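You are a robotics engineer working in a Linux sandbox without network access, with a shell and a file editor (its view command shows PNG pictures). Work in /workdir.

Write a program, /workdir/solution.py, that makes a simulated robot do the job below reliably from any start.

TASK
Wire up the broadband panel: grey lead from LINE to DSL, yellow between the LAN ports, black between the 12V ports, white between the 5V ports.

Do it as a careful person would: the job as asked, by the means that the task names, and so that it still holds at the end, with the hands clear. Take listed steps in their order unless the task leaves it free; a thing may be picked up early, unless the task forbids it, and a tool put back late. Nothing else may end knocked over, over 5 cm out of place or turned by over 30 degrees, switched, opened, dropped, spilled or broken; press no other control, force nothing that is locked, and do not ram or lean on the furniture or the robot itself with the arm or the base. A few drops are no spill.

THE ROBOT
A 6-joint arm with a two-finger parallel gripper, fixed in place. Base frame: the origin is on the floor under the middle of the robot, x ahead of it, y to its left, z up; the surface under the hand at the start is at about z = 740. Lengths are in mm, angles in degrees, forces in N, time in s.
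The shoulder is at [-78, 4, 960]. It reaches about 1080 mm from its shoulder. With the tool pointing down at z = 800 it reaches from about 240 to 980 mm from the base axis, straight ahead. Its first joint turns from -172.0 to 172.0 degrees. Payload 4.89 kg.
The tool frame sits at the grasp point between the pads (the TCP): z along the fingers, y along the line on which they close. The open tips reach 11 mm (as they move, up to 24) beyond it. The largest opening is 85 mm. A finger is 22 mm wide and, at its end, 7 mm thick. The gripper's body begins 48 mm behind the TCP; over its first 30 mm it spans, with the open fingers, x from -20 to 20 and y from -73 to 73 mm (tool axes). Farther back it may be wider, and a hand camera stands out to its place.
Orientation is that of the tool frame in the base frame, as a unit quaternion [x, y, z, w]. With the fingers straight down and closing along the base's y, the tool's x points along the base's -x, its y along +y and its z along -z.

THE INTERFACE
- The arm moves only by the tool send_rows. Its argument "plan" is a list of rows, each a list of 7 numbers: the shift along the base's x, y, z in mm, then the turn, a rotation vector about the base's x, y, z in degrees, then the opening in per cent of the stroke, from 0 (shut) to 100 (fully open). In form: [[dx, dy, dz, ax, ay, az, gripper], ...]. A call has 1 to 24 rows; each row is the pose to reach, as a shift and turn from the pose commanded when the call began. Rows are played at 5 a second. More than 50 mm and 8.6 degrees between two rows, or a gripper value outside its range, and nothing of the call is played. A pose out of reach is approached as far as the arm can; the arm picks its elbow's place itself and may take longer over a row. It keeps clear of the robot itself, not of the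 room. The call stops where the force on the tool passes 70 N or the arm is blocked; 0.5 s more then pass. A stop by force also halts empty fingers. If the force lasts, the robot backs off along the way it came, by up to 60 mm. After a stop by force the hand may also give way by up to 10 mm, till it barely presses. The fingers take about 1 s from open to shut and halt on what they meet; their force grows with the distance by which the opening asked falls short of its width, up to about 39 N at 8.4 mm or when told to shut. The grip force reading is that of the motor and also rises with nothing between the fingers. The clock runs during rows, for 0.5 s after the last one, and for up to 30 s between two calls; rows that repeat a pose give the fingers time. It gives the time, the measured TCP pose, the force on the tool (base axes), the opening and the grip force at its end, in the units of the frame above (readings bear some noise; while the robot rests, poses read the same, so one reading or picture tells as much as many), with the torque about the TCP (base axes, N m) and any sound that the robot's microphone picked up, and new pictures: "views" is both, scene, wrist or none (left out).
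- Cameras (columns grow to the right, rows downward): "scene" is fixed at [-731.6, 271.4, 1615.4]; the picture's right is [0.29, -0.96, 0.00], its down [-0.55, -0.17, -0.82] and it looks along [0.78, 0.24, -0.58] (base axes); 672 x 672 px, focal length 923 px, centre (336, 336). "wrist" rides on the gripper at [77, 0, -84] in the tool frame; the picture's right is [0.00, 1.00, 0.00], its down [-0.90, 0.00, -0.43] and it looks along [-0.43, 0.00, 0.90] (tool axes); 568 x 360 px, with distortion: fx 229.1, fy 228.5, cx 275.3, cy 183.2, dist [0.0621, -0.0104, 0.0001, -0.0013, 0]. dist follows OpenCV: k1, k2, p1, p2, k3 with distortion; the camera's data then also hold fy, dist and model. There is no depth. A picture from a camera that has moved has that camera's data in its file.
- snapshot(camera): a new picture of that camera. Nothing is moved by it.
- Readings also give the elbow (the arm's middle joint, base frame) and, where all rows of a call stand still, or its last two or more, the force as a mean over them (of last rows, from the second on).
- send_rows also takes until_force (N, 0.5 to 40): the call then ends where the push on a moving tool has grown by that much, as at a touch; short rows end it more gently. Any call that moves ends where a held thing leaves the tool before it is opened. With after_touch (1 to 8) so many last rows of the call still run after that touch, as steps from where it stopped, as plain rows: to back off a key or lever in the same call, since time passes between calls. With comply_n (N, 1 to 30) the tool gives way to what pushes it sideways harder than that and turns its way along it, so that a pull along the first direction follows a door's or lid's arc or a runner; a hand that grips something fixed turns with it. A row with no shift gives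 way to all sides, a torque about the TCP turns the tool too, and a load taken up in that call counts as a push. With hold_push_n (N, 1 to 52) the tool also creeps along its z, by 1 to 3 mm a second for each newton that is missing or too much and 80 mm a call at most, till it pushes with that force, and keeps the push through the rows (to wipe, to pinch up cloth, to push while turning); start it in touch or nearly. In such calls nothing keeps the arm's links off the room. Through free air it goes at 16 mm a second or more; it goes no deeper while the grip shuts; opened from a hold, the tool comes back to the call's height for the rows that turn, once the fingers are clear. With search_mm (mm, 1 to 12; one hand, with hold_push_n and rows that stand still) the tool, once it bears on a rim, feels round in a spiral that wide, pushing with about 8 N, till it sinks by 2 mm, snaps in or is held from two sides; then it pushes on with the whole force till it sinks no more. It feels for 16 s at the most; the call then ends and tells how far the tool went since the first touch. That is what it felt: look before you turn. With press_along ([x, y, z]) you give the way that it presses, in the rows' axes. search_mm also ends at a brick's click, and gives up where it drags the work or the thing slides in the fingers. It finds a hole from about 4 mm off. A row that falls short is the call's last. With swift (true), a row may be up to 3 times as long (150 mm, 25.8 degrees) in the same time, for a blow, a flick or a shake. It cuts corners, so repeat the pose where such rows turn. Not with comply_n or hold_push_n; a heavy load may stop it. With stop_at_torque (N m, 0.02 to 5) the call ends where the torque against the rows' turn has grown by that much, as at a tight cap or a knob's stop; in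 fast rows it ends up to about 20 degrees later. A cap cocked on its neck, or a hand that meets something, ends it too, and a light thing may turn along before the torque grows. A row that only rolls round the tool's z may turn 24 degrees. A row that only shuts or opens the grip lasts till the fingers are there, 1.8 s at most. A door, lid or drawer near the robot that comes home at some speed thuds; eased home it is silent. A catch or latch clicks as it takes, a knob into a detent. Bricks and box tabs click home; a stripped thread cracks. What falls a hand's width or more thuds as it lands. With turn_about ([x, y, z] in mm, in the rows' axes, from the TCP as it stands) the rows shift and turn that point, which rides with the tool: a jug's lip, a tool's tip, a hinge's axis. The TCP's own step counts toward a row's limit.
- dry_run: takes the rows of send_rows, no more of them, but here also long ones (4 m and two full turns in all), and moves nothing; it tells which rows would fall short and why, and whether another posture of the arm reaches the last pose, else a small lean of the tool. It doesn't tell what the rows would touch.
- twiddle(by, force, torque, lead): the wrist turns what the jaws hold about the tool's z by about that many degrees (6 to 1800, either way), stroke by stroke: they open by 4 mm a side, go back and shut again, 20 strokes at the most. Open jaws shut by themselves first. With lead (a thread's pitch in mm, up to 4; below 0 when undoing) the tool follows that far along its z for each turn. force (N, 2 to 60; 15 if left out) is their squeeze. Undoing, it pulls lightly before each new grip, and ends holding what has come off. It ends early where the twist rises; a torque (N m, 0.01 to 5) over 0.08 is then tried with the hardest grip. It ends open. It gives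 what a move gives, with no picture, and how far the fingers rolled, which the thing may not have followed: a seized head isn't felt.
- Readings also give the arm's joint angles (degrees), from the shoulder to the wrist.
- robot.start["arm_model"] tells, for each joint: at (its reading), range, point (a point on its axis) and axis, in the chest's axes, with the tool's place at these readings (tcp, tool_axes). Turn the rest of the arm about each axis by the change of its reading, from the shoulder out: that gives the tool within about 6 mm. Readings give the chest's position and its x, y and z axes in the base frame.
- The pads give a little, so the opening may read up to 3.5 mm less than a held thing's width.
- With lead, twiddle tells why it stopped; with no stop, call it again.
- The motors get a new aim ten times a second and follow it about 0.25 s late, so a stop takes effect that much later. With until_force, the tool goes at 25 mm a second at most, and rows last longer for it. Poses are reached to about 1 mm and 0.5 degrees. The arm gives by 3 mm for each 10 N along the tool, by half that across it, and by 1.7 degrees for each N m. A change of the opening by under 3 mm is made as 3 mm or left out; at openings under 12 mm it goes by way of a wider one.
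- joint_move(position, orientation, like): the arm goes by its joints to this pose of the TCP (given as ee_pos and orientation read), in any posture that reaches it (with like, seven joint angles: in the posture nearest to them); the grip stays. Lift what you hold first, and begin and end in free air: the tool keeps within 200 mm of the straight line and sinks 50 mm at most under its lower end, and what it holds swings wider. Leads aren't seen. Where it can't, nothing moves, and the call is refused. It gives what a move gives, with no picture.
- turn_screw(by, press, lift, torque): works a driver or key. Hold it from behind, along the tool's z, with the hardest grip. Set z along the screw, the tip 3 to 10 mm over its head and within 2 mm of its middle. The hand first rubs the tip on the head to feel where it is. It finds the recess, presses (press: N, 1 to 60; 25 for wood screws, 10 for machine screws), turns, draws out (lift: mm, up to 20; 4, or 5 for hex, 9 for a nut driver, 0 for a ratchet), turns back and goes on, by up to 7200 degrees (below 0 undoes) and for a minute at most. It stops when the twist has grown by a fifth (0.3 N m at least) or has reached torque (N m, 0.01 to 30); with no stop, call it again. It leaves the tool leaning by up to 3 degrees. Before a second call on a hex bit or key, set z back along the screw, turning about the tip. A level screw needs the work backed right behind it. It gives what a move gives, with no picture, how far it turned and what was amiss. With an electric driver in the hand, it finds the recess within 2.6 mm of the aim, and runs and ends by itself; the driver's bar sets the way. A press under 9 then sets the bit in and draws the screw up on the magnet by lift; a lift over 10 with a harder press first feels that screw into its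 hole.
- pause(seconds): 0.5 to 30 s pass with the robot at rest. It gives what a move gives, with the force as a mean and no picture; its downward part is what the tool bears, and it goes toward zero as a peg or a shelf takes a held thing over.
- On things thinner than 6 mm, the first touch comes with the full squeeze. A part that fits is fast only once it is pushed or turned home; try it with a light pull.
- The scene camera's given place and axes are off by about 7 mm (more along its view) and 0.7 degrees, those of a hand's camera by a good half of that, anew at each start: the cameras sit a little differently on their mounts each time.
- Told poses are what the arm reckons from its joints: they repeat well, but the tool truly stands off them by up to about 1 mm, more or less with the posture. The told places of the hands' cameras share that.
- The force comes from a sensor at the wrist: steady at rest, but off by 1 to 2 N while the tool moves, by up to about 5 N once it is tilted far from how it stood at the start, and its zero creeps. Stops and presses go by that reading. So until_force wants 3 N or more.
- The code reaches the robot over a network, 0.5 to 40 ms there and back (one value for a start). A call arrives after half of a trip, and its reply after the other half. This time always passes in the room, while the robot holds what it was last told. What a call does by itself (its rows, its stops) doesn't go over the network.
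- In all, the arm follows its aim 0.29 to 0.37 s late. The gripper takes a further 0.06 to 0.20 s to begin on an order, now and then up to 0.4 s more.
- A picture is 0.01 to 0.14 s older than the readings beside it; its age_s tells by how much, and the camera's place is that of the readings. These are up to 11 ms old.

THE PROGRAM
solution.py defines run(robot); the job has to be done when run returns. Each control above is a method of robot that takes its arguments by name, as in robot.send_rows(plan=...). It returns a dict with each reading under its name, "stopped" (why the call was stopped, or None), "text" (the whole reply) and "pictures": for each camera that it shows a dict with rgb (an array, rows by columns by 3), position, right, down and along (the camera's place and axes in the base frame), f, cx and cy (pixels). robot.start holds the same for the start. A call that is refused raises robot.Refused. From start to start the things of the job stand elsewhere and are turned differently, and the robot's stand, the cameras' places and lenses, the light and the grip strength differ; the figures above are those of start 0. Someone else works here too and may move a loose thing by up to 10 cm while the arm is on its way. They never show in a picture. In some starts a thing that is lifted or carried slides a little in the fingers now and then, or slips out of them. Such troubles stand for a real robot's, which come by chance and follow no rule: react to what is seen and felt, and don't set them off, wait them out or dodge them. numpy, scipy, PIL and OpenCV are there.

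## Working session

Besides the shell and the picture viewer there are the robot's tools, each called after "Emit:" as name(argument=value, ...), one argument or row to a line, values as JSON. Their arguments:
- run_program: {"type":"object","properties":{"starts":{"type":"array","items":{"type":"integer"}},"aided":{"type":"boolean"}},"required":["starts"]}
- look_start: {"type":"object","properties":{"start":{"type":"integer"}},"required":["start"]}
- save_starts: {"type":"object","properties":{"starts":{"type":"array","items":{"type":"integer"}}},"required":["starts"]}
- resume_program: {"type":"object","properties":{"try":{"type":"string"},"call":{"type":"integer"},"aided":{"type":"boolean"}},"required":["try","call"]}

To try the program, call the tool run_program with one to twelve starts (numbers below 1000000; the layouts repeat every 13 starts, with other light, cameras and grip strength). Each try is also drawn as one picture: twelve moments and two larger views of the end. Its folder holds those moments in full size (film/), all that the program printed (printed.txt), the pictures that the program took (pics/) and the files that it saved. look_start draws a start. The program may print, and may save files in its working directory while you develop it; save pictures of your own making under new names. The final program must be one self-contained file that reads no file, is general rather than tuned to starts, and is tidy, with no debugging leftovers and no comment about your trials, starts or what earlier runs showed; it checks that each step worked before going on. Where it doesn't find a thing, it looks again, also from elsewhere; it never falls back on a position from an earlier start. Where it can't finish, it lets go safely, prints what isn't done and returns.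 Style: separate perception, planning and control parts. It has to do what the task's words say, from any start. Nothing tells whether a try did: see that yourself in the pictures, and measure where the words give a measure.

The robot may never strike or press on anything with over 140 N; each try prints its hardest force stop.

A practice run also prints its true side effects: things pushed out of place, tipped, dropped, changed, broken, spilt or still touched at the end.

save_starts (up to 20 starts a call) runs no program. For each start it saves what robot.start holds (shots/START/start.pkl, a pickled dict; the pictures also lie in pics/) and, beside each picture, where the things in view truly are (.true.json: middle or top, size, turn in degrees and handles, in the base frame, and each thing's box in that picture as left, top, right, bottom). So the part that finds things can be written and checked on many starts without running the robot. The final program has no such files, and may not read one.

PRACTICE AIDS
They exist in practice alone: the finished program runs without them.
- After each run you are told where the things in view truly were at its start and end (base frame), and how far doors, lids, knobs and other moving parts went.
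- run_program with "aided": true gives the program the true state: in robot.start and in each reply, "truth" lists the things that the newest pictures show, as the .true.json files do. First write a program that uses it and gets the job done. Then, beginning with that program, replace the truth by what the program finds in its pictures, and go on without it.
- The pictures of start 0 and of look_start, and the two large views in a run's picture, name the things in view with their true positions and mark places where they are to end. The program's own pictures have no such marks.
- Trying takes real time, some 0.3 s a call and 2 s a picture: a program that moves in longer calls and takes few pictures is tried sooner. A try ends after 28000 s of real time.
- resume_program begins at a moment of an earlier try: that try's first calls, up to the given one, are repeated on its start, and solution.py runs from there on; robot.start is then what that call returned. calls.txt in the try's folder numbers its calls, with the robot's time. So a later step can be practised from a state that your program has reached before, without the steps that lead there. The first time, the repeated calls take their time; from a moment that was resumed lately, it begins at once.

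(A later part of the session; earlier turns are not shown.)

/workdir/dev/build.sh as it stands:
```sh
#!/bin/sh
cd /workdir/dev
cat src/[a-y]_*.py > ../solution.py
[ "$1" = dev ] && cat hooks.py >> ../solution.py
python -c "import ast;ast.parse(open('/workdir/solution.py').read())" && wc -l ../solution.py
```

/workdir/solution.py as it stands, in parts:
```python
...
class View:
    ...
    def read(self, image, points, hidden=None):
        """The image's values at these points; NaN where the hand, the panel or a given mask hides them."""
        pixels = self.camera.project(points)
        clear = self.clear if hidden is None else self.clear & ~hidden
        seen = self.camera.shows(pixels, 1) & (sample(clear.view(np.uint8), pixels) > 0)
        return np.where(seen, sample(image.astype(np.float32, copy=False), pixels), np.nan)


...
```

```bash
cd /workdir/dev; cat src/e_plan.py
```

```text
# ----------------------------------------------------------------------------------------------
# Planning
# ----------------------------------------------------------------------------------------------

WIDE, NARROW = 30.0, 24.0
CLEAR_HEIGHT = 82.0
HANG_OFFSET = 75.0
STANDOUT_LIMIT = 1.5
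RAKE_EDGE = np.array([PAD_HALF_WIDTH, 0.0, finger_reach(0)])


def gap(pose, opening, boxes):
    """A lower bound of the distance between the hand and these upright boxes; below 0 if they meet."""
    boxes = boxes[np.linalg.norm(np.clip(pose.point, boxes[:, 0], boxes[:, 1])[:, :2] - pose.point[:2], axis=1) < 230]
    if not len(boxes):
        return 100.0
    axes, hand = pose.frame.axes.T, np.array(hand_solids(opening), float)
    ways = np.r_[np.eye(3), axes, np.cross(axes[:, None], np.eye(3)).reshape(-1, 3)]
    lengths = np.linalg.norm(ways, axis=1, keepdims=True)
    ways = (ways / (lengths + 1e-9))[lengths[:, 0] > 0.01].T
    apart = abs((pose.frame.outward(hand.mean(axis=1)) @ ways)[:, None] - boxes.mean(axis=1) @ ways)
    sizes = (np.ptp(hand, axis=1) @ abs(axes @ ways))[:, None] + np.ptp(boxes, axis=1) @ abs(ways)
    return float((apart - sizes / 2).max(axis=2).min())


class Room:
    """What the hand has to keep clear of: hard things, and the cords that hang from the seated plugs."""

    def __init__(self, seated=(), clutter=np.zeros((0, 2, 3))):
        self.clutter = clutter
        plugs = [((-48, port.y - 9, PORT_HEIGHT - 7), (0, port.y + 9, PORT_HEIGHT + 7)) for port in seated]
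        loops = [((-125, port.y - 42, 25), (0, port.y + 42, PORT_HEIGHT + 5)) for port in seated]
        self.hard = np.r_[np.array([*PANEL_SOLIDS, *plugs], float), clutter]
        self.loops = np.array(loops, float).reshape(-1, 2, 3)
        self.all = np.r_[self.hard, self.loops]

    def route(self, start, goal, opening, reach):
        """The waypoints of a free way from one pose to another: straight, or else with the turn made
        at one end, or higher and farther from the panel."""
        def moved(pose, x, z):
            return replace(pose, point=np.array([min(pose.point[0], x), pose.point[1], max(pose.point[2], z)]))

        def clearance(way):
            return min(gap(pose, opening, self.all) for pose in along([start, *way], 12, 6))

        def detours():
            for x, z in ((100, 0), (100, 115), (-110, 115), (-150, 115), (100, 160), (-190, 160), (100, 250)):
                yield [], moved(start, x, z), moved(goal, x, z), []
            for z in (160, 250):
                yield [moved(start, 100, z)], moved(start, -190, z), moved(goal, -190, z), [moved(goal, 100, z)]

        ways = [[*before, first, *turning, last, *after, goal] for before, first, last, after in detours()
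                for turning in ([], [replace(last, point=first.point)], [replace(first, point=last.point)])]
        wanted = min(8.0, gap(start, opening, self.all) - 0.5, gap(goal, opening, self.all) - 0.5)
        for way in ways:
            if clearance(way) >= wanted and reach.confirms([start, *way]):
                return way
        return max(ways, key=lambda way: min(clearance(way), wanted))


@dataclass(frozen=True, eq=False)
class Grasp:
    """A way to take a plug. Exact ones allow plugging it in; the others only laying it elsewhere.
    In a backward one the camera is on the side of the plug's tip."""
    plug: Plug
    pose: Pose
    opening: float
    backward: bool
    exact: bool
    cost: float

    @property
    def approach(self):
        return self.pose.backed((CLEAR_HEIGHT + 27 - self.pose.point[2]) / np.cos(np.radians(self.pose.tilt)))

    @property
    def heading(self):
        """The plug's heading once it is held, counted through the wrist's turn."""
        return self.pose.heading - np.sign(self.pose.heading) * 180 * self.backward

    def held(self, point):
        """Where a point on the plug's axis is in the tool frame, once the fingers have centred it."""
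        return self.pose.frame.inward(point) * [1, 0, 1]

    def holding(self, middle, heading, roll=0.0):
        """The tool's pose that holds the plug level, with its middle at this point."""
        sign = -1 if self.backward else 1
        attitude = Pose(self.pose.point, heading + self.pose.heading - self.heading,
                        self.pose.tilt - sign * self.plug.pitch, sign * roll)
        return attitude.placing(self.held(self.plug.middle), middle)


def finger_ends(plug):
    """The two corners at the end of the pads, in the tool frame, when they hold this plug."""
    return np.array([[side * PAD_HALF_WIDTH, 0, finger_reach(plug.kind.width)] for side in (-1, 1)])


def grasp_pose(plug, heading, tilt, back, aside=0.0):
    """The pose that has the pads down at the plug's underside, and this far back from its front."""
    upright, pose = replace(plug, roll=0.0).frame, Pose(np.zeros(3), heading, tilt)
    ends = finger_ends(plug) @ pose.frame.axes.T @ upright.axes
    return pose.shifted(upright.outward([-back - ends[:, 0].max(), aside, 1 - BODY_HEIGHT / 2 - ends[:, 2].min()]))


def grasp_options(plug, surroundings, exact):
    """Ways to set the fingers round a plug, with costs for a poor hold and for things under the fingers."""
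    ends, upright = finger_ends(plug), replace(plug, roll=0.0).frame
    leans, twists, backs = (((20, 13, 28), (0, -10, 10), (5.5, 8.5)) if exact
                            else ((18, 4, 32), (0, -16, 16), (4, -4, 11)))
    for backward, lean, twist, back, floor, (opening, aside) in itertools.product(
            (False,) if exact else (False, True), leans, twists, backs, (1.0, 5.5),
            ((WIDE, 0), (NARROW, 0), (WIDE, -4.5), (WIDE, 4.5))):
        tilt = np.clip(lean + (-plug.pitch if backward else plug.pitch), -5, 38)
        pose = grasp_pose(plug, wrap(plug.heading + twist + 180 * backward), tilt, back, aside)
        pose = pose.shifted(UP * max(0.0, floor - pose.frame.outward(ends)[:, 2].min()))
        depth = BODY_HEIGHT / 2 - upright.inward(pose.frame.outward(ends.mean(axis=0)))[2]
        across = np.arange(0.75 - opening / 2 - 8, opening / 2 + 8, 1.5)
        swept = pose.frame.outward(grid(np.arange(-12, 12.1, 1.5), across, ends[0, 2]).reshape(-1, 3))
        swept = swept[abs(upright.inward(swept)[:, 1]) > plug.kind.width / 2]
        cost = (0.04 * abs(lean - leans[0]) + 0.06 * abs(twist) + 0.12 * abs(back - backs[0]) + 0.1 * abs(aside)
                + 0.3 * (opening == NARROW) + 0.5 * backward + (0.7 if exact else 0.4) * max(0.0, 8 - depth)
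                + 14 * surroundings.hindrance(swept))
        if depth > 3.5 and cost < 16 and (not exact or 11 < tilt - plug.pitch < 42):
            yield Grasp(plug, pose, opening, backward, exact, cost)


def curl_cost(lead, anchor, heading):
    """The cost of bringing a lead's second plug round from the wrong side, which leaves a curl in the cord."""
    return lead.span / 80 * (anchor is not None and heading * lead.side(anchor) < -110)


def plan_grasp(plug, surroundings, room, reach, exact, anchor):
    """The best grasp for which there is room, or None. The anchor is the port that holds the lead, if any."""
    options = []
    for grasp in grasp_options(plug, surroundings, exact):
        for pose in (replace(grasp.pose, heading=grasp.pose.heading + turns) for turns in (0, -360, 360)):
            if reach.allows(pose):
                options.append(replace(grasp, pose=pose))
    options.sort(key=lambda grasp: grasp.cost + exact * curl_cost(plug.lead, anchor, grasp.pose.heading))

    def clearance(grasp, boxes):
        return min(gap(pose, grasp.opening, boxes) for pose in along([grasp.approach, grasp.pose], 15, 90))

    free = (grasp for grasp in options if gap(grasp.pose, grasp.opening, room.hard) > 4 and clearance(grasp, room.hard) > 4)
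    for grasp in itertools.islice(free, 6):
        if reach.confirms([grasp.approach, grasp.pose]):
            return replace(grasp, cost=grasp.cost + 2 * (clearance(grasp, room.loops) < 0))
    return None


def plan_looks(grasp, room, reach):
    """Poses for two close pictures of a plug: one from the side, then one from where it will be taken."""
    heading, looks = grasp.pose.heading, []
    inward = -1 if heading > 0 else 1
    for turns in ((60, 80, -60, 45, -80, 110), (0, 15, -15, -35, 130, 160)):
        poses = (Pose(np.zeros(3), heading + inward * angle, tilt).placing([20, 0, distance], grasp.plug.middle)
                 for distance in (72, 104, 135) for angle in turns for tilt in (20, 32, 8))
        looks += itertools.islice((pose for pose in poses if reach.allows(pose) and gap(pose, WIDE, room.all) > 6
                                   and all(abs(pose.heading - other.heading) > 44 for other in looks) and reach.confirms([pose])), 1)
    return looks


def port_look(y, reach):
    """The pose from which the camera looks down on the ports at this place along the panel."""
    poses = [Pose(np.zeros(3), 0.0, tilt).placing(CAMERA_PLACE, (-67, y, 324)) for tilt in (0, 8, 16)]
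    return next((pose for pose in poses if reach.confirms([pose])), poses[-1])


def under_loop(points):
    """How deep points lie where the yellow lead will hang, or too near the panel; 0 if they don't."""
    x, y = points[..., 0], points[..., 1] - np.mean([port.y for port in YELLOW.ports])
    return np.maximum(190 * (1 - np.hypot(x / 190, y / 225)), x + 120).clip(0, None)


def outlays(lead, anchor, scene, reach):
    """Where a lead's free plug may lie while this port holds the other: (cost, middle, heading), the best first."""
    crowding, side, options = scene.crowding(lead), lead.side(anchor), []
    widest = 15 + lead.span / 9
    for angle in range(-70, 71, 10):
        way = turn(angle)[:, 0]
        middle = np.array([-BODY_LENGTH / 2, anchor.y, BODY_HEIGHT / 2]) - 0.94 * lead.span * way
        patch = middle + np.array([25 * way, [0, 0, 0], [-22, 0, 0], [-45, 0, 0]])
        heading = 180 * side + 1.25 * angle
        if not reach.allows(Pose(middle, heading - 4 * side)):
            heading -= 360 * side
        cost = (2 * scene.at(crowding, patch).sum() + 20 * scene.at(scene.hazard, patch).max() + max(0.0, abs(angle) - widest) / 3
                + abs(angle + side * (widest - 15)) / 40 + curl_cost(lead, anchor, heading))
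        options.append((float(cost), middle, heading))
    return sorted(options, key=lambda option: option[0])


def parkings(lead, scene):
    """Where a loose lead may be laid out straight: (cost, the held plug's middle, heading), the best first."""
    places = grid(np.arange(-360, -139, 20), np.arange(-300, 301, 20), np.arange(-120, 121, 15)).reshape(-1, 3)
    ways = np.c_[np.cos(np.radians(places[:, 2])), np.sin(np.radians(places[:, 2]))]
    stations = np.r_[-25, np.linspace(0, lead.span, 13), lead.span + 25]
    weights = np.interp(abs(stations - lead.span / 2), (lead.span / 2 - 40, lead.span / 2), (0.5, 1.5))
    points = places[:, None, :2] - ways[:, None] * stations[:, None]
    costs = (scene.at(scene.crowding(lead), points) @ weights + 20 * scene.at(scene.hazard, points).max(axis=1)
             + under_loop(points + [15, 0]).max(axis=1) / 6 + abs(points.mean(axis=1) - [-240, 0]).sum(axis=1) / 400)
    if lead is WHITE:
        costs += 2 * ramp(np.linalg.norm(points - [-BLACK.span, 0], axis=-1).min(axis=1), 130, 70)
    return [(costs[index], np.r_[places[index, :2], BODY_HEIGHT / 2], places[index, 2]) for index in np.argsort(costs)[:60]]


class Carriage:
    """The poses through which a held plug is carried. A loose lead is lifted till it hangs clear and is
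    laid out from above, so that it drags nothing along; an anchored one is led round within its length."""

    def __init__(self, grasp, scene, room, reach, anchor):
        self.grasp, self.scene, self.room, self.reach, self.anchor = grasp, scene, room, reach, anchor
        self.lead = grasp.plug.lead

    def hanging(self, point, heading, roll=0.0):
        """The pose from which the other plug hangs above a point."""
        return self.grasp.holding((*(point[:2] + HANG_OFFSET * turn(heading)[:2, 0]), self.lead.span + 35), heading, roll)

    def tethered(self, point, heading):
        """The pose high above a point, or as much nearer to the anchor as the cord needs."""
        root, height = plug_in_port(self.lead, self.anchor, 0.0).middle, 0.48 * self.lead.span
        way = (point - root)[:2]
        most = np.sqrt((0.9 * self.lead.span) ** 2 - (height - PORT_HEIGHT) ** 2)
        return self.grasp.holding((*(root[:2] + way * min(1.0, most / np.linalg.norm(way))), height), heading)

    def rise(self, start, heading, far):
        """Up from where the plug is, while the other plug lies at far."""
        if self.anchor:
            return [self.tethered(start, heading)]
        tops = [self.hanging(np.clip(far[:2], (nearest, -190), (-200, 220)), heading) for nearest in (-320, -260, -200)]
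        top = next((top for top in tops if self.reach.confirms([top])), tops[-1])
        low = self.grasp.holding(start, heading)
        return [low.shifted((top.point - low.point) * [0.35, 0.35, 0.6]), top]

    def arc(self, far, end, heading, roll=0.0):
        """Down round the point where the hanging plug touches the table, till the held one is at end."""
        way = (end - far)[:2]
        radius, first = np.hypot(np.linalg.norm(way), end[2]), heading + wrap(bearing(far, end) - heading)
        angles = np.linspace(np.arccos(HANG_OFFSET / radius), np.arcsin(end[2] / radius), 5)
        return [self.hanging(far, first, roll)] + [
            self.grasp.holding((*(far[:2] + way * radius * np.cos(angle) / np.linalg.norm(way)), radius * np.sin(angle)),
                               first + share * (heading - first), roll)
            for angle, share in zip(angles, (0, 0, 0.15, 0.5, 1))]

    def feasible(self, poses):
        return (all(self.reach.allows(pose) and gap(pose, WIDE, self.room.hard) > 5 for pose in poses)
                and self.reach.confirms(poses))

    def to_port(self, port):
        """The poses that end before a port, and where the other plug will lie; or None."""
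        end = np.array([-59.0, port.y, CLEAR_HEIGHT])
        if self.anchor:
            return [self.tethered(end - [25, 0, 0], 0.0), self.grasp.holding(end, 0.0)], None
        fars = (middle - [45, 0, 0] for _, middle, _ in outlays(self.lead, port, self.scene, self.reach)[:6])
        return next(((self.arc(far, end, 0.0), far) for far in fars if self.feasible(self.arc(far, end, 0.0))), None)

    def to_table(self, roll=0.0):
        """The poses that end with the plug on the table, or just above it if it is to be rolled; or None."""
        places = outlays(self.lead, self.anchor, self.scene, self.reach) if self.anchor else parkings(self.lead, self.scene)
        for _, middle, heading in places:
            end = middle + UP * (18 if roll else 1)
            if self.anchor:
                heading = self.grasp.heading + wrap(heading - self.grasp.heading)
                ways = ([self.tethered(end, turned), self.grasp.holding(end + 20 * UP, turned, roll), self.grasp.holding(end, turned, roll)]
                        for turned in (heading, 0.85 * heading))
            else:
                arc = self.arc(middle - self.lead.span * turn(heading)[:, 0], end + 20 * UP, heading, roll)
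                ways = [[*arc, self.grasp.holding(end, heading, roll)]]
            for poses in filter(self.feasible, ways):
                return poses
        return None


def rake_pose(x, y):
    """The pose that has the lowest edge of the shut fingers on the table at this place; the nearer
    that is to the boxes, the more they lean, to reach under them."""
    tilt = np.interp(x, (-16, -9, -4), (30, 40, 48))
    return Pose(np.zeros(3), 0.0, tilt).placing(RAKE_EDGE, (x, y, 0.0))


def rake_look(x, y):
    """The pose from which the camera looks at a place the way that the raking fingers go."""
    return Pose(np.zeros(3), 0.0, 20.0).placing(CAMERA_PLACE, (x - 175, y, 165))


def rake_options(points, plugs, room):
    """Places where the shut fingers can reach behind the cord at these points to draw it out, with their costs."""
    inmost = max(plugs, key=lambda plug: plug.middle[0], default=None)
    for y in np.arange(-380, 330, 6):
        strip = points[abs(points[:, 1] - y) < 10, 0]
        if len(strip) < 5 or strip.max() < -200:
            continue
        cord = np.percentile(strip, 90) + 9 * any(abs(plug.middle[1] - y) < 32 for plug in plugs)
        x = next((x for x in np.arange(cord + 15, cord - 5, -0.5) if gap(rake_pose(x, y), 0, room.hard) > 2.2), None)
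        if x is not None and min(gap(rake_pose(x - back, y), 0, room.hard) for back in range(20, 160, 20)) > 3:
            off = abs(np.hypot(*(inmost.tail[:2] - (cord, y))) - 90) / 30 if inmost else -cord / 30
            yield np.array([x, y]), off + np.interp(x - cord, (-5, 3, 9, 15), (10, 6, 1, 0)) + 4 * (gap(rake_pose(x - 40, y), 0, room.loops) < 0)


@dataclass(frozen=True, eq=False)
class Step:
    """Something to do next, at a place: "plug in", "shift", "rake", or "replug" a plug that is in a port."""
    action: str
    lead: Lead
    place: np.ndarray
    cost: float
    grasp: Grasp = None
    port: Port = None


def cheapest(steps):
    return min(steps, key=lambda step: step.cost, default=None)


class Planner:
    """Chooses the next step for a scene. Seated tells, for each port with a plug, how far that stands out."""

    def __init__(self, scene, seated, reach, tried):
        self.scene, self.seated, self.reach, self.tried = scene, seated, reach, tried
        self.room = Room(seated, scene.clutter)

    def anchor(self, lead):
        return next((port for port in lead.ports if port in self.seated), None)

    def free_ports(self, lead):
        return [port for port in lead.ports if port not in self.seated]

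    def loose(self, lead):
        return self.scene.plugs_of(lead, self.anchor(lead)) if self.free_ports(lead) else []

    def overlooked(self):
        """The leads with a plug that is neither in a port nor was seen on the table."""
        return [lead for lead in LEADS if len(self.loose(lead)) < len(self.free_ports(lead))]

    def far_end(self, plug):
        """Where a lead's other plug is, or would be if the lead lay straight."""
        others = [other.middle for other in self.loose(plug.lead) if np.linalg.norm(other.middle - plug.middle) > 25]
        return others[0] if others else plug.middle - plug.lead.span * turn(plug.heading)[:, 0]

    def grasp(self, plug, exact, views=()):
        """The best grasp for a plug; with views, these are close ones and the plug's pose is exact."""
        surroundings = Surroundings([*self.scene.views, *views], plug, 1.0 if views else 2.5)
        return plan_grasp(plug, surroundings, self.room, self.reach, exact, self.anchor(plug.lead))

    def carriage(self, grasp):
        return Carriage(grasp, self.scene, self.room, self.reach, self.anchor(grasp.plug.lead))

    def step(self, action, lead, place, cost, **details):
        """A step, made dearer by each earlier one of its kind at this place."""
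        repeats = sum(action == step.action and np.linalg.norm(place[:2] - step.place[:2]) < 20 for step in self.tried)
        return Step(action, lead, place, cost + 4.5 * repeats, **details)

    def plugging(self, lead):
        ports = self.free_ports(lead)[:1 if lead is GREY else 2]
        extras = [0.0 if self.anchor(lead) else 0.5 * outlays(lead, port, self.scene, self.reach)[0][0] for port in ports]
        for plug in self.loose(lead):
            grasp = self.grasp(plug, True)
            for port, extra in zip(ports, extras):
                if grasp and (port.kind == plug.kind or len(ports) == 1):
                    cost = grasp.cost + min(extra, 3.0) + 20 * max(0.0, 0.78 - plug.score)
                    yield self.step("plug in", lead, plug.middle, cost, grasp=grasp, port=port)

    def replugging(self, lead, port, cost):
        plug = plug_in_port(lead, port, max(0.0, self.seated[port]))
        grasp = Grasp(plug, grasp_pose(plug, 0.0, 20.0, 5.5), WIDE, False, True, 0.0)
        return self.step("replug", lead, plug.middle, cost, grasp=grasp, port=port)

    def freeing(self, lead, extra):
        """Steps that bring a lead to a better place."""
        for plug in self.loose(lead):
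            grasp = self.grasp(plug, False)
            if grasp:
                yield self.step("shift", lead, plug.middle, extra + 0.7 * grasp.cost + 20 * max(0.0, 0.78 - plug.score), grasp=grasp)
        yield from self.raking(lead, extra + 6)

    def raking(self, lead, extra, views=()):
        for place, cost in rake_options(self.scene.cells[self.scene.cord_of(lead, views)], self.loose(lead), self.room):
            yield self.step("rake", lead, place, extra + cost + 10 * (place[0] < -80))

    def touches(self, lead, points, distance):
        """Whether a lead's cord comes this near to any of the points."""
        return len(points) and self.scene.at(self.scene.depth_in(~self.scene.cord_of(lead)), points).min() < distance

    def in_the_way(self, lead):
        """Whether this lead lies across the yellow one, or where that will hang."""
        plugs = self.loose(lead)
        if self.anchor(lead) or not plugs:
            return not self.anchor(lead)
        points = np.linspace(plugs[0].middle, self.far_end(plugs[0]), 30)
        return under_loop(points).max() > 0 or self.touches(YELLOW, points, 6)

    def tidying(self, leads):
        return cheapest(step for lead in leads if self.in_the_way(lead) for step in self.freeing(lead, 0.0))

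    def connecting(self, lead):
        for port in lead.ports:
            if self.seated.get(port, 0.0) > STANDOUT_LIMIT:
                return self.replugging(lead, port, 0.0)
        steps = list(self.plugging(lead))
        if all(step.cost > 7 for step in steps):
            steps += self.freeing(lead, 7.0)
            if self.anchor(lead):
                steps.append(self.replugging(lead, self.anchor(lead), 18.0))
            middles = [plug.middle for plug in self.loose(lead)]
            for other in LEADS:
                if other is not lead and self.anchor(other) is None and self.touches(other, middles, 28):
                    steps += self.freeing(other, 10.0)
        return cheapest(steps)

    def next_step(self, lead):
        """The next step toward connecting a lead, or None. The yellow one will hang in front of the
        black and the white one's ports, so these two leads are first brought out from there."""
        tidy = lead is YELLOW and self.anchor(lead) is None and sum(step.lead in (BLACK, WHITE) for step in self.tried) < 8
        return (self.tidying((BLACK, WHITE)) if tidy else None) or self.connecting(lead)
```

```bash
cd /workdir/dev; cat src/f_control.py; cat hooks.py
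```

```text
# ----------------------------------------------------------------------------------------------
# Control
# ----------------------------------------------------------------------------------------------

EMPTY_WIDTH = 10.0


class Setback(Exception):
    """A step didn't work; another look may show how to go on."""


class Arm:
    """The robot, with poses given in a frame of choice."""
    STROKE = 85.0
    SOUNDS = {"snap": "click", "click": "click", "pop": "pop"}

    def __init__(self, robot):
        self.robot, self.reading = robot, robot.start
        self.frame = Frame(np.zeros(3), np.eye(3))
        self.opening = self.STROKE
        self.heard, self.hitch = set(), None
        joints, (x, y, _) = self.reading["joint angles"], self.reading["ee_pos"]
        self.wrist_range = robot.start["arm_model"]["range"][-1]
        self.wrist_zero = wrap(bearing((0, 0), -self.base_tool.axes[:, 0]) - joints[0] + joints[-1])
        self.arm_offset = np.hypot(x, y) * np.sin(np.arctan2(y, x) - np.radians(joints[0]))

    @property
    def base_tool(self):
        return Frame(np.array(self.reading["ee_pos"], float), Rotation.from_quat(self.reading["orientation"]).as_matrix())

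    @property
    def frame_heading(self):
        return bearing((0, 0), self.frame.axes[:, 0])

    @property
    def pose(self):
        """The measured pose; its heading is counted through the wrist's turn."""
        tool, joints = self.base_tool, self.reading["joint angles"]
        heading, roll, lean = Rotation.from_matrix(self.frame.axes.T @ tool.axes * [-1, 1, -1]).as_euler("ZXY", degrees=True)
        rough = self.wrist_zero + joints[0] - joints[-1] - self.frame_heading
        return Pose(self.frame.inward(tool.origin), rough + wrap(heading - rough), -lean, roll)

    @property
    def force(self):
        return np.array(self.reading.get("mean force", self.reading["force"])) @ self.frame.axes

    @property
    def width(self):
        return self.reading["width"]

    def allows(self, pose):
        """Whether the wrist can turn that far, by a quick estimate."""
        x, y, _ = self.frame.outward(pose.frame.outward([0, 0, -240]))
        shoulder = np.degrees(np.arctan2(y, x) - np.arcsin(np.clip(self.arm_offset / np.hypot(x, y), -1, 1)))
        return self.wrist_range[0] + 4 < self.wrist_zero + shoulder - pose.heading - self.frame_heading < self.wrist_range[1] - 4

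    def confirms(self, poses):
        """Whether the robot finds these poses in reach, one after the other."""
        try:
            return "fall short" not in self.robot.dry_run(plan=self.rows(along([self.pose, *poses], 400, 60)))["text"]
        except self.robot.Refused:
            return False

    def rows(self, poses):
        """The rows for these poses; their turns count on beyond half a turn."""
        tool, rows, last = self.base_tool, [], np.zeros(3)
        for pose in poses:
            twist = Rotation.from_matrix(self.frame.axes @ pose.frame.axes @ tool.axes.T).as_rotvec(degrees=True)
            last = twist if np.linalg.norm(twist - last) < 180 else twist * (1 - 360 / np.linalg.norm(twist))
            rows.append([*(self.frame.outward(pose.point) - tool.origin).tolist(), *last.tolist(), 100 * self.opening / self.STROKE])
        return rows

    def send(self, rows, **options):
        """Play rows; True if nothing stopped them."""
        self.reading = self.robot.send_rows(plan=rows, **options)
        sounds = " ".join(line for line in self.reading["text"].splitlines() if line.startswith("heard"))
        self.heard |= {sound for word, sound in self.SOUNDS.items() if word in sounds}
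        self.hitch = self.reading["stopped"] or ("out of reach" if "out of reach" in self.reading["text"] else None)
        return not self.hitch

    def follow(self, waypoints, stride=45.0, **options):
        """Go through these poses; True if nothing stopped the arm."""
        poses = along([self.pose, *waypoints], stride, 7.5)
        for first in range(0, len(poses), 21):
            if not self.send(self.rows(poses[first:first + 21] + poses[-1:] * (first + 21 >= len(poses))), **options):
                return False
        return True

    def go(self, *waypoints, **options):
        if not self.follow(waypoints, **options):
            raise Setback(f"the arm didn't get there ({self.hitch})")

    def nudge(self, shift, **options):
        """Shift the aim, whatever load the tool is under."""
        return self.send([[*map(float, self.frame.axes @ shift), 0, 0, 0, 100 * self.opening / self.STROKE]] * 2, **options)

    def set_opening(self, opening):
        if opening != self.opening:
            self.opening = opening
            self.nudge(np.zeros(3))

    def picture(self, camera="wrist"):
        return Camera(self.robot.snapshot(camera=camera)["pictures"][camera])


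def push_home(arm, grasp, port):
    """Plug the held plug in, from before the port. True once it has clicked or bears on its seat;
    otherwise it is drawn back again."""
    length, ahead = port.kind.tip[0], np.array([1.0, 0.0, 0.0])
    ready = grasp.holding((-length - 5 - BODY_LENGTH / 2, port.y, PORT_HEIGHT), 0.0)
    front = grasp.held(grasp.plug.point)
    arm.heard.discard("click")

    def depth():
        return arm.pose.frame.outward(front)[0] + length

    def push():
        return rest - arm.force[0]

    def unload():
        for _ in range(4):
            if push() > 3:
                arm.nudge(-ahead * push() / 4.0)

    def press(rim_limit):
        """Go on in short steps, till the plug bears on its seat, or stays on the rim, or jams."""
        while arm.width > EMPTY_WIDTH and gap(arm.pose, port.kind.width, np.array(PANEL_SOLIDS)) > 0.3:
            limit = 22 if "click" in arm.heard else 52 if depth() > 2.5 else rim_limit
            if push() > limit or not arm.nudge(ahead * 2.2):
                break
        return "click" in arm.heard or (push() > 45 and abs(depth() - length) < 1.5)

    for search in (4.0, 8.0):
        arm.go(ready, stride=12)
        arm.go(ready)
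        rest = arm.force[0]
        arm.nudge(ahead * 3.5)
        home = press(14)
        if not home and depth() < length - 1 and arm.width > EMPTY_WIDTH:
            unload()
            arm.send(arm.rows([arm.pose] * 3), hold_push_n=18, search_mm=search,
                     press_along=[*map(float, arm.frame.axes @ ahead)])
            home = press(28)
        unload()
        if home:
            return True
        arm.nudge(-ahead * (max(depth(), 0.0) + 5))
        if arm.width < EMPTY_WIDTH:
            break
    return False


class Job:
    """The work, step by step: look, choose a step, do it."""
    SURVEY = ((-265, -170), (-120, -290), (-120, -10), (-120, 265), (-265, 130))
    WIDER_SURVEY = ((-40, 300), (-330, 260), (-360, 0), (-200, 120), (-200, -100), (-200, -380), (-10, -350))

    def __init__(self, robot):
        self.robot, self.arm = robot, Arm(robot)
        self.mount, self.room = np.zeros(6), Room()
        self.seated, self.clicked, self.tried = {}, set(), []
        self.held = None

    def missing(self, ports):
        return [port for port in ports if self.seated.get(port, np.inf) > STANDOUT_LIMIT]

    def work(self):
        self.calibrate(self.find_panel())
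        for _ in range(3):
            for lead in LEADS:
                self.connect(lead)
            self.inspect(PORTS)
            if not self.missing(PORTS):
                break
        self.travel(Pose(np.array([-200.0, 0.0, 300.0])))

    # Looking

    def find_panel(self):
        """The panel's rough place; if the first pictures don't show it, the arm swings round for others."""
        arm, cameras = self.arm, [Camera(picture) for picture in self.robot.start["pictures"].values()]
        start = arm.pose
        for swing in (-35, 35, -75, 75, -115, 115, None):
            place = locate_panel(cameras, TABLE_HEIGHT)
            if place is not None:
                return place
            if swing is not None and abs(bearing((0, 0), start.point) + swing) < 150:
                self.swing_to(Pose(turn(swing) @ start.point, bearing((0, 0), start.point) + swing))
                cameras = [arm.picture("scene"), arm.picture()]
        raise Setback("the panel was not found")

    def swing_to(self, goal):
        """Go to a pose on an arc round the robot's base."""
        arm = self.arm
        poses = arm.pose.way_to(goal, 60, 10)
        (x0, y0, _), (x1, y1, _) = arm.frame.outward([arm.pose.point, goal.point])
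        for index, share in enumerate(np.linspace(0, 1, len(poses) + 1)[1:]):
            radius = np.hypot(x0, y0) * (1 - share) + np.hypot(x1, y1) * share
            angle = np.arctan2(y0, x0) * (1 - share) + np.arctan2(y1, x1) * share
            flat = arm.frame.inward([radius * np.cos(angle), radius * np.sin(angle), 0])
            poses[index] = replace(poses[index], point=np.r_[flat[:2], poses[index].point[2]])
        arm.go(*poses)

    def calibrate(self, place):
        """Measure where the camera sits on the hand and where the ports are."""
        arm = self.arm
        arm.frame = panel_frame(*place)
        self.swing_to(Pose(np.array([-290, 20, arm.pose.point[2]])))
        arm.go(Pose(np.array([-290, 20, 140])))
        fingers = []
        for opening in (WIDE, Arm.STROKE):
            arm.set_opening(opening)
            arm.nudge(np.zeros(3))
            fingers.append(FingerEdges(arm.picture().within(arm.base_tool), arm.width))
        calibration = Calibration(place, fingers)

        def pictures(views):
            cameras = []
            for *point, heading, tilt in views:
                arm.go(Pose(np.array(point, float), heading, tilt))
                cameras.append(arm.picture())
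            return cameras

        for views in (((-135, -140, 125, 35, 25), (-125, 20, 135, 0, -5), (-135, 170, 125, -35, 25)),
                      ((-140, 120, 110, 0, 25), (-140, 0, 110, 0, 25), (-140, -120, 110, 0, 25))):
            calibration.refine(pictures(views), (30, 8, 4))
            if len(calibration.confirmed()) >= 5:
                break
        else:
            raise Setback("the ports were not found")
        arm.frame = calibration.frame
        calibration.refine(pictures([(-60, y, 96, 0, 20) for y in (215, 130, 20, -75, -190)]), (5, 3))
        arm.frame, self.mount = calibration.frame, calibration.mount

    def travel(self, goal):
        self.arm.go(*self.room.route(self.arm.pose, goal, self.arm.opening, self.arm))

    def view_from(self, pose):
        arm = self.arm
        self.travel(pose)
        return View(arm.picture().mounted(self.mount).within(arm.frame), arm.pose.frame, arm.width)

    def survey(self, places, leads, views=()):
        """Look over the table and return a planner for what lies there."""
        self.arm.set_opening(WIDE)
        poses = [Pose(np.array([x, y, 215.0])) for x, y in places]
        if np.linalg.norm(poses[-1].point - self.arm.pose.point) < np.linalg.norm(poses[0].point - self.arm.pose.point):
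            poses.reverse()
        views = [*views, *(self.view_from(pose) for pose in poses if self.arm.confirms([pose]))]
        if len(views) < 2:
            raise Setback("the table is out of reach")
        return self.planner_for(Scene(views, leads))

    def planner_for(self, scene):
        planner = Planner(scene, self.seated, self.arm, self.tried)
        self.room = planner.room
        return planner

    def inspect(self, ports):
        """Look at ports from above and note how their plugs sit. One that doesn't seem home gets more
        looks. One that clicked only has to be there, unless a plug was since heard to pop out."""
        if "pop" in self.arm.heard:
            self.arm.heard.discard("pop")
            self.clicked.clear()
        view = None
        for port in sorted(ports, key=lambda port: port.y):
            lead, standouts = next(lead for lead in LEADS if port in lead.ports), []
            for offset in (30, -35, 70):
                if standouts or view is None or abs(view.camera.centre[1] - port.y) > 60:
                    view = self.view_from(port_look(port.y + offset, self.arm))
                standout = measure_standout(view, lead, port)
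                standouts.append(np.inf if standout is None else min(standout, 0.0) if port in self.clicked else standout)
                if standouts[-1] <= STANDOUT_LIMIT:
                    break
            self.seated[port] = min(standouts)
            if np.isinf(self.seated[port]):
                del self.seated[port]
                self.clicked.discard(port)
        self.room = Room(self.seated, self.room.clutter)

    def look_closely(self, rough, planner):
        """The grasp for a plug, planned anew from close pictures."""
        views = [self.view_from(pose) for pose in plan_looks(rough, self.room, self.arm)]
        plug = measure_plug(views, rough.plug, {port.kind for port in planner.free_ports(rough.plug.lead)})
        if plug is None:
            raise Setback("the plug is not where it was seen")
        exact = planner.grasp(plug, True, views) if rough.exact else None
        loose = planner.grasp(plug, False, views) if exact is None or exact.cost > 7 else None
        grasp = loose if loose and (exact is None or loose.cost + 5 < exact.cost) else exact
        if grasp is None:
            raise Setback("there is no room for the fingers")
        return grasp

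    # Acting

    def connect(self, lead):
        """Do one step after another till both of a lead's plugs are in, or no step is left to try."""
        for _ in range(18):
            if not self.missing(lead.ports):
                return
            try:
                leads = [other for other in LEADS if self.missing(other.ports)]
                planner = self.survey(self.SURVEY, leads)
                step = planner.next_step(lead)
                if planner.overlooked() and (step is None or step.cost > 7):
                    if not planner.loose(lead):
                        leads = [other for other in leads if other is lead or other.look != lead.look]
                    planner = self.survey(self.WIDER_SURVEY, leads, planner.scene.views)
                    step = planner.next_step(lead)
                if step is None or step.cost > 45:
                    return print(f"{lead.colour} lead: there is no way to get at it")
                self.do(step, planner)
            except (Setback, self.robot.Refused) as setback:
                print(f"{lead.colour} lead: {setback}")
                self.give_back()

    def do(self, step, planner):
        if step.action == "rake":
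            step = cheapest(planner.raking(step.lead, 0.0, [self.view_from(rake_look(*step.place))])) or step
        self.tried.append(step)
        if step.action == "rake":
            return self.rake(*step.place)
        if step.action == "replug":
            self.unplug(step.grasp, step.port)
            planner = self.planner_for(planner.scene)
            return self.deliver(planner, step.port, step.place - [30, 0, 0])
        grasp = self.look_closely(step.grasp, planner)
        if planner.carriage(grasp).to_table() is None:
            raise Setback("there is no room to lay the plug")
        self.pick(grasp)
        self.deliver(planner, step.port if grasp.exact else None, grasp.plug.middle)

    def close_on(self, grasp):
        """Bring the fingers round a plug and shut them."""
        arm = self.arm
        arm.set_opening(grasp.opening)
        self.travel(grasp.approach)
        arm.go(grasp.pose.backed(18), stride=25)
        if not arm.follow([grasp.pose], stride=4, until_force=6):
            arm.nudge(UP * 0.8)
        if arm.pose.point[2] > grasp.pose.point[2] + 5:
            raise Setback("the fingers met something")
        arm.set_opening(0.0)
        arm.nudge(np.zeros(3))
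        if not BODY_HEIGHT - 1.3 < arm.width < max(kind.width for kind in grasp.plug.lead.kinds) + 1.3:
            raise Setback(f"the fingers closed to {arm.width} mm")
        self.held = replace(grasp, pose=arm.pose)

    def pick(self, grasp):
        self.close_on(grasp)
        self.carry([self.arm.pose.shifted(20 * UP)], 8)

    def unplug(self, grasp, port):
        self.close_on(grasp)
        self.arm.go(self.arm.pose.shifted([-30, 0, 0]), stride=3)
        if self.arm.width < EMPTY_WIDTH:
            self.held = None
            raise Setback("the fingers slid off the plug")
        del self.seated[port]
        self.clicked.discard(port)
        self.arm.heard.discard("pop")

    def carry(self, poses, guard=None):
        """Take the held plug through these poses; with a guard, stop where the lead pulls that hard."""
        arm = self.arm
        way = self.room.route(arm.pose, poses[0], arm.width, arm)
        for start, goal in zip(poses, poses[1:]):
            way += self.room.route(start, goal, arm.width, arm)
        arrived = arm.follow(way, stride=16, **({"until_force": guard} if guard else {}))
        if arm.width < EMPTY_WIDTH:
            self.held = None
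            raise Setback("the plug slipped out of the fingers")
        if not arrived:
            raise Setback(f"the plug couldn't be carried on ({arm.hitch})")

    def deliver(self, planner, port, start):
        """Plug the held plug in, if a port is given and that works; else lay it down, off its side if it is on it."""
        grasp, width = self.held, self.arm.width
        lead, carriage = grasp.plug.lead, planner.carriage(grasp)
        guard = 6 if carriage.anchor else None
        kind = min(lead.kinds, key=lambda kind: abs(kind.width - width))
        fitting = [other for other in planner.free_ports(lead) if other.kind == kind and width > kind.width - 2]
        self.carry(carriage.rise(start, grasp.heading, planner.far_end(grasp.plug)), guard or 10)
        if port and fitting:
            port = port if port in fitting else fitting[0]
            poses, far = carriage.to_port(port) or (None, None)
            if poses:
                self.carry(poses, guard)
                if push_home(self.arm, grasp, port):
                    self.seated[port] = 0.0
                    if "click" in self.arm.heard:
                        self.clicked.add(port)
                    self.let_go()
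                    return self.inspect([port])
                print(f"{lead.colour} lead: the plug didn't go into the port {port.name}")
                self.carry([poses[-1], *carriage.rise(np.array([-70, port.y, CLEAR_HEIGHT]), 0.0, far)], guard or 10)
        on_its_side = self.arm.width < BODY_HEIGHT + 0.35 and not kind.round
        poses = on_its_side and carriage.to_table(np.copysign(50, grasp.plug.roll)) or carriage.to_table()
        if not poses:
            raise Setback("there is no room to lay the plug")
        self.carry(poses[:-1], guard)
        self.arm.follow(poses[-1:], stride=4, until_force=5)
        self.let_go()

    def give_back(self):
        """After a setback, lower a held plug to the table, away from the panel, and let go."""
        arm = self.arm
        if self.held and arm.width > EMPTY_WIDTH:
            pose = arm.pose
            middle = pose.frame.outward(self.held.held(self.held.plug.middle))
            aside = pose.shifted([min(0.0, -150 - middle[0]), 0, 0])
            arm.follow([aside], stride=16, until_force=6)
            arm.follow([arm.pose.shifted(UP * (BODY_HEIGHT / 2 + 2 - middle[2]))], stride=16, until_force=6)
        self.let_go()

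    def let_go(self):
        """Open the fingers and draw them back."""
        arm = self.arm
        self.held = None
        arm.set_opening(WIDE)
        pose = arm.pose
        rise = max(0.0, CLEAR_HEIGHT + 40 - pose.point[2])
        drawn = pose.backed(min(rise, 45.0))
        arm.follow([drawn, replace(drawn.shifted(UP * (pose.point[2] + rise - drawn.point[2])), roll=0.0)], stride=20)

    def rake(self, x, y):
        """Reach behind a cord with the shut fingers and draw it away from the panel."""
        arm = self.arm
        self.travel(rake_pose(x, y).backed(110))
        arm.set_opening(0.0)
        for pose in (rake_pose(x - back, y) for back in (0.0, 1.5, 3.0)):
            arm.go(pose.backed(30), stride=15)
            if not arm.follow([pose.backed(-1)], stride=3, until_force=4):
                arm.nudge(-pose.frame.axes[:, 2])
            height = arm.pose.frame.outward(RAKE_EDGE)[2]
            if height < 8:
                break
        arm.follow([rake_pose(x - back, y).shifted(height * UP) for back in (15, 135)], stride=10, until_force=12)
        arm.go(arm.pose.shifted([0, 0, CLEAR_HEIGHT]))


def run(robot):
    job = Job(robot)
    try:
        job.work()
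    except (Setback, robot.Refused) as trouble:
        print(f"Stopped: {trouble}")
        job.give_back()
    missing = [port.name for port in job.missing(PORTS)]
    print("Not plugged in: " + ", ".join(missing) if missing else "All four leads are plugged in.")


# ---- development hooks ----
import pickle, time, sys, os, traceback
np.set_printoptions(precision=1,suppress=True,linewidth=220)
exec(open('/workdir/dev/load.py').read().split("KINDS=")[1].join(["KINDS=",""]))
DEV=dict(truth=None,views=[],calls=0,setbacks=0,tmax=1250,smax=5)
class Abort(Exception): pass
def _wrap(obj,name,before=None,after=None):
    f=getattr(obj,name) if not isinstance(obj,dict) else obj[name]
    def g(*a,**k):
        if before: before(*a,**k)
        r=f(*a,**k)
        if after: after(r,*a,**k)
        return r
    if isinstance(obj,dict): obj[name]=g
    else: setattr(obj,name,g)
def T(): return 't%d c%d'%(DEV['job'].arm.reading['time_s'],DEV['calls'])
def pl(p): return '%s%d(%.0f,%.0f,%.0f|%.0f,%.0f,%.0f s%.0f)'%(p.lead.colour[0],p.kind.tip[0],*p.middle,p.heading,p.pitch,p.roll,100*p.score)
def truth(): return truthplugs(DEV['truth'],DEV['job'].arm.frame)
def perr(p):
    t=min(truth(),key=lambda t:np.linalg.norm(t.middle-p.middle),default=None)
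    return '' if t is None else ' err%s%s'%(np.r_[t.frame.axes.T@(p.middle-t.middle),wrap(p.heading-t.heading),p.pitch-t.pitch],'' if t.kind==p.kind else ' KIND!')
class Spy:
    def __init__(s,r): s.r=r; s.start=r.start; s.Refused=r.Refused
    def __getattr__(s,n):
        def f(**k):
            r=getattr(s.r,n)(**k); DEV['calls']+=1
            if n=='snapshot':
                DEV['truth']=r.get('truth'); DEV['pic']=r['pictures'][k['camera']]
            if n=='send_rows':
                h=[l for l in r['text'].splitlines() if l.startswith('heard')]
                if r['stopped'] or 'search_mm' in k or (h and 'log' not in DEV): print('   !',T(),str(r['stopped'])[:70],h,r['force'],r['width'])
                if 'log' in DEV:
                    a=DEV['job'].arm; a.reading=r; q=a.pose.frame.outward(DEV['front'])
                    DEV['log'].append('%s%.0f:%.0f%s'%('S(%.1f,%.1f)'%(q[1]-DEV['port'].y,q[2]-PORT_HEIGHT) if 'search_mm' in k else '',q[0],-a.force[0],'*' if h else ''))
            return r
        return f
def _init(r,job,robot): DEV['job']=job
_wrap(Job,'__init__',after=_init)
def _view(v,job,pose):
    DEV['views'].append(dict(pic=DEV['pic'],tool=(job.arm.pose.frame.origin,job.arm.pose.frame.axes),width=job.arm.width,truth=DEV['truth'],call=DEV['calls'])); v.index=len(DEV['views'])-1
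_wrap(Job,'view_from',after=_view)
_wrap(Job,'calibrate',after=lambda r,job,p:print(T(),'panel',job.arm.frame.origin,round(job.arm.frame_heading,2),job.mount))
def _sv(job,*a):
    if job.arm.reading['time_s']>DEV['tmax'] or DEV['setbacks']>DEV['smax']: raise Abort()
_wrap(Job,'survey',before=_sv,after=lambda P,job,*a:print(T(),'v%d'%P.scene.views[0].index,' '.join(pl(p) for p in P.scene.plugs)))
_wrap(Job,'give_back',before=lambda job:DEV.update(setbacks=DEV['setbacks']+1))
_wrap(Job,'do',before=lambda job,s,P:print(' STEP',s.action,s.place[:2].round(),'%.1f'%s.cost,s.grasp and s.grasp.plug.lead.colour,s.port and s.port.name))
_wrap(globals(),'measure_plug',after=lambda p,V,e,k:print('   close v%s'%[v.index for v in V],p and pl(p)+perr(p)))
def _pick(r,job,g0):
    g=job.held; print('   pick',T(),'exact' if g.exact else 'rough','back'*g.backward,'cost %.1f h%.0f tilt %.0f open %.0f w %.1f dz %.1f'%(g.cost,g.pose.heading,g.pose.tilt,g.opening,job.arm.width,g.pose.point[2]-g0.pose.point[2]))
_wrap(Job,'close_on',after=_pick)
_wrap(Carriage,'to_port',after=lambda r,c,port:r and r[1] is not None and print('   land',r[1][:2].round()))
_wrap(Job,'let_go',before=lambda job:job.held and job.arm.pose.point[2]<70 and print('   laid',job.arm.pose.point.round(),round(job.arm.pose.heading),round(job.arm.pose.roll)))
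_wrap(Job,'inspect',after=lambda r,job,ports:print('   seat',T(),[round(job.seated.get(p,np.nan),1) for p in ports]))
_wrap(Job,'rake',before=lambda job,x,y:print('   rake',round(x),round(y)))
def _push0(arm,g,port):
    if DEV['job'].robot.start.get('truth') is not None:
        DEV['job'].robot.snapshot(camera='wrist'); p=replace(g.plug,point=arm.pose.frame.outward(g.held(g.plug.point)),heading=0,pitch=0,roll=0)
        print('   inhand',perr(p))
    DEV.update(log=[],front=g.held(g.plug.point),port=port)
_wrap(globals(),'push_home',before=_push0,after=lambda r,arm,g,port:print('   push',port.name,r,' '.join(DEV.pop('log')[3:])))
_run=run
def run(robot):
    t0=time.process_time(); out=sys.stdout; sys.stdout=open('log.txt','w',buffering=1)
    try: _run(Spy(robot))
    except Abort: print('ABORT')
    except Exception: print(traceback.format_exc())
    finally:
        j=DEV['job']; pickle.dump(dict(views=DEV['views'],frame=(j.arm.frame.origin,j.arm.frame.axes),mount=j.mount),open('views.pkl','wb')); print(T(),'cpu %.0f'%(time.process_time()-t0))
        sys.stdout.close(); sys.stdout=out; L=open('log.txt').read().splitlines()
        print('\n'.join([l for l in L if ' lead: ' in l or l.startswith('Stopped')][:8]+L[-3:]))
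```

```bash
cd /workdir/dev; cp -r src src_v6; ./build.sh; which black ruff pyflakes flake8 pycodestyle vulture 2>/dev/null; python -m pyflakes --version 2>&1 | head -1; awk 'length>120 {print FILENAME": "FNR": "length}' src/*.py | wc -l; awk 'length>110' src/*.py | wc -l;  awk 'length>100' src/*.py | wc -l
python - <<'E'
import ast,re,collections
s=open('/workdir/solution.py').read()
t=ast.parse(s)
names=collections.Counter(re.findall(r'[A-Za-z_][A-Za-z_0-9]*',s))
for n in ast.walk(t):
    if isinstance(n,(ast.FunctionDef,ast.ClassDef)) and names[n.name]<2: print('unused',n.name)
    if isinstance(n,ast.Name) and isinstance(n.ctx,ast.Store) and names[n.id]<2: print('unused var',n.id)
    if isinstance(n,ast.Attribute) and isinstance(n.ctx,ast.Store) and names[n.attr]<2: print('unused attr',n.attr)
    if isinstance(n,ast.FunctionDef):
        used={m.id for m in ast.walk(n) if isinstance(m,ast.Name) and isinstance(m.ctx,ast.Load)}
        for a in n.args.args:
            if a.arg not in used and a.arg!='self': print('unused arg',n.name,a.arg)
        for m in ast.walk(n):
            if isinstance(m,ast.Name) and isinstance(m.ctx,ast.Store) and m.id not in used and m.id!='_': print('unused local',n.name,m.id)
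E
```

```text
1792 ../solution.py
python3.13: No module named pyflakes
41
107
217
unused run
```

```bash
cd /workdir/dev; awk 'length>120 {print FILENAME":"FNR": "$0}' src/*.py; cat sub.py
```

```text
src/a_model.py:79:          (Port("router LAN", 96.0, NETWORK, (12.7, 9.2), True), Port("receiver LAN", -238.0, NETWORK, (12.7, 9.2), True))),
src/a_model.py:81:          (Port("router 12V", 34.0, BARREL, (6.3, 6.3), True), Port("power unit 12V", -37.0, BARREL, (6.3, 6.3), False))),
src/a_model.py:231:         return replace(turned, point=self.middle + self.frame.axes @ step[:3] + turned.frame.axes[:, 0] * BODY_LENGTH / 2)
src/b_view.py:30:         self.lens = np.array([[picture["f"], 0, picture["cx"]], [0, picture.get("fy", picture["f"]), picture["cy"]], [0, 0, 1.0]])
src/c_panel.py:27:             "dark": ramp(light, 90, 50) * (1 - blue), "pale": ramp(warmth, 0.45, 0.21) * ramp(light, 66, 114) * (1 - blue)}
src/c_panel.py:88:             rows += [((-PAD_HALF_WIDTH, y, z), (0, 0, 1), (-1, -3 * side, 0)) for z in np.linspace(tip - 33, tip - 5, 10)]
src/c_panel.py:90:             rows += [((PAD_HALF_WIDTH, y + side * t, tip - 3.2), (0, 1, 0), (0.3, 0, 1)) for t in np.linspace(2.5, 5.5, 6)]
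src/c_panel.py:138:     place = np.array([column + peak_offset(*fit[row, column - 1:column + 2]), row + peak_offset(*fit[row - 1:row + 2, column])])
src/c_panel.py:163:             found = [(index, port, match_port(camera, port, window)) for index, camera in enumerate(placed) for port in PORTS]
src/c_panel.py:175:             return np.concatenate([self.port_misfits(place, mount).ravel() / 0.3, (place - self.place) / 100, mount[:3] / 5,
src/d_plugs.py:22:     low, high = np.array([-BODY_LENGTH, -kind.width / 2, -BODY_HEIGHT / 2]), np.array([0, kind.width / 2, BODY_HEIGHT / 2])
src/d_plugs.py:29:         parts["contacts"] = corners((length - 4.2, 1.8 - width / 2, height / 2), (length - 0.8, width / 2 - 1.8, height / 2))
src/d_plugs.py:97:         for name, shade in (("table", 1.0), ("shadow", np.exp(-foot / 5)), ("across", across / 20), ("ahead", cover(-ahead, 5))):
src/d_plugs.py:160:         rows += [(-25.5, 3 * side, -0.6, 0, 1.0), (-2.5, 3 * side, 0.6, 0, 1.0), (-31.5, 7.5 * side, -1, 0.4 * side, -1.5),
src/d_plugs.py:161:                  (3.5 + pale_tip * kind.tip[0], 2 * side, 1 - 0.6 * pale_tip, 0, -1.0), (4, 8 * side, 1, 0.5 * side, -0.5)]
src/d_plugs.py:180:                  .reshape(-1, *fan.shape).min(axis=1).max(axis=1) for start, way in ((-TAIL_END, -1), (kind.tip[0] + 1, 1))]
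src/d_plugs.py:201:     return max((plug for plug in found if margins[plug.lead] > 0), key=lambda plug: (margins[plug.lead], plug.score), default=None)
src/d_plugs.py:217:             if all(np.linalg.norm(spot - other) > 10 for other in spots) and (near is None or np.linalg.norm(spot - near) < 35):
src/d_plugs.py:222:         if all(np.linalg.norm(plug.middle - other.middle) > (24 if other.lead.look == plug.lead.look else 10) for other in plugs):
src/d_plugs.py:264:         self.cells = grid(np.arange(self.CORNER[0], 90, self.CELL), np.arange(self.CORNER[1], 520, self.CELL), 0)[:, :, 0]
src/d_plugs.py:277:         readings = [view.read(view.wooden & (view.looks["any"] < 0.25) | view.glaring, self.cells) for view in self.views]
src/d_plugs.py:344:         readings = np.array([view.read(view.looks["any"], points, grow(view.camera.outline(plug.solids(doubt), plug.frame), 2))
src/d_plugs.py:351:         return (self.taken[rows, columns] * (points[:, 2:] < self.LEVELS + 2.5)).max(axis=1).sum() * self.STEP ** 2 / 100
src/e_plan.py:144:     free = (grasp for grasp in options if gap(grasp.pose, grasp.opening, room.hard) > 4 and clearance(grasp, room.hard) > 4)
src/e_plan.py:159:                                    and all(abs(pose.heading - other.heading) > 44 for other in looks) and reach.confirms([pose])), 1)
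src/e_plan.py:186:         cost = (2 * scene.at(crowding, patch).sum() + 20 * scene.at(scene.hazard, patch).max() + max(0.0, abs(angle) - widest) / 3
src/e_plan.py:203:     return [(costs[index], np.r_[places[index, :2], BODY_HEIGHT / 2], places[index, 2]) for index in np.argsort(costs)[:60]]
src/e_plan.py:216:         return self.grasp.holding((*(point[:2] + HANG_OFFSET * turn(heading)[:2, 0]), self.lead.span + 35), heading, roll)
src/e_plan.py:240:             self.grasp.holding((*(far[:2] + way * radius * np.cos(angle) / np.linalg.norm(way)), radius * np.sin(angle)),
src/e_plan.py:258:         places = outlays(self.lead, self.anchor, self.scene, self.reach) if self.anchor else parkings(self.lead, self.scene)
src/e_plan.py:263:                 ways = ([self.tethered(end, turned), self.grasp.holding(end + 20 * UP, turned, roll), self.grasp.holding(end, turned, roll)]
src/e_plan.py:296:             yield np.array([x, y]), off + np.interp(x - cord, (-5, 3, 9, 15), (10, 6, 1, 0)) + 4 * (gap(rake_pose(x - 40, y), 0, room.loops) < 0)
src/e_plan.py:354:         extras = [0.0 if self.anchor(lead) else 0.5 * outlays(lead, port, self.scene, self.reach)[0][0] for port in ports]
src/e_plan.py:372:                 yield self.step("shift", lead, plug.middle, extra + 0.7 * grasp.cost + 20 * max(0.0, 0.78 - plug.score), grasp=grasp)
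src/e_plan.py:412:         tidy = lead is YELLOW and self.anchor(lead) is None and sum(step.lead in (BLACK, WHITE) for step in self.tried) < 8
src/f_control.py:29:         return Frame(np.array(self.reading["ee_pos"], float), Rotation.from_quat(self.reading["orientation"]).as_matrix())
src/f_control.py:39:         heading, roll, lean = Rotation.from_matrix(self.frame.axes.T @ tool.axes * [-1, 1, -1]).as_euler("ZXY", degrees=True)
src/f_control.py:55:         return self.wrist_range[0] + 4 < self.wrist_zero + shoulder - pose.heading - self.frame_heading < self.wrist_range[1] - 4
src/f_control.py:70:             rows.append([*(self.frame.outward(pose.point) - tool.origin).tolist(), *last.tolist(), 100 * self.opening / self.STROKE])
src/f_control.py:95:         return self.send([[*map(float, self.frame.axes @ shift), 0, 0, 0, 100 * self.opening / self.STROKE]] * 2, **options)
src/f_control.py:272:                 standouts.append(np.inf if standout is None else min(standout, 0.0) if port in self.clicked else standout)
def sub(p,*pairs):
    s=open(p).read()
    for a,b in pairs:
        assert s.count(a)==1,(p,a,s.count(a)); s=s.replace(a,b)
    open(p,'w').write(s)
def between(p,a,b):
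    s=open(p).read(); i=s.index(a); return s[i:s.index(b,i)]
```

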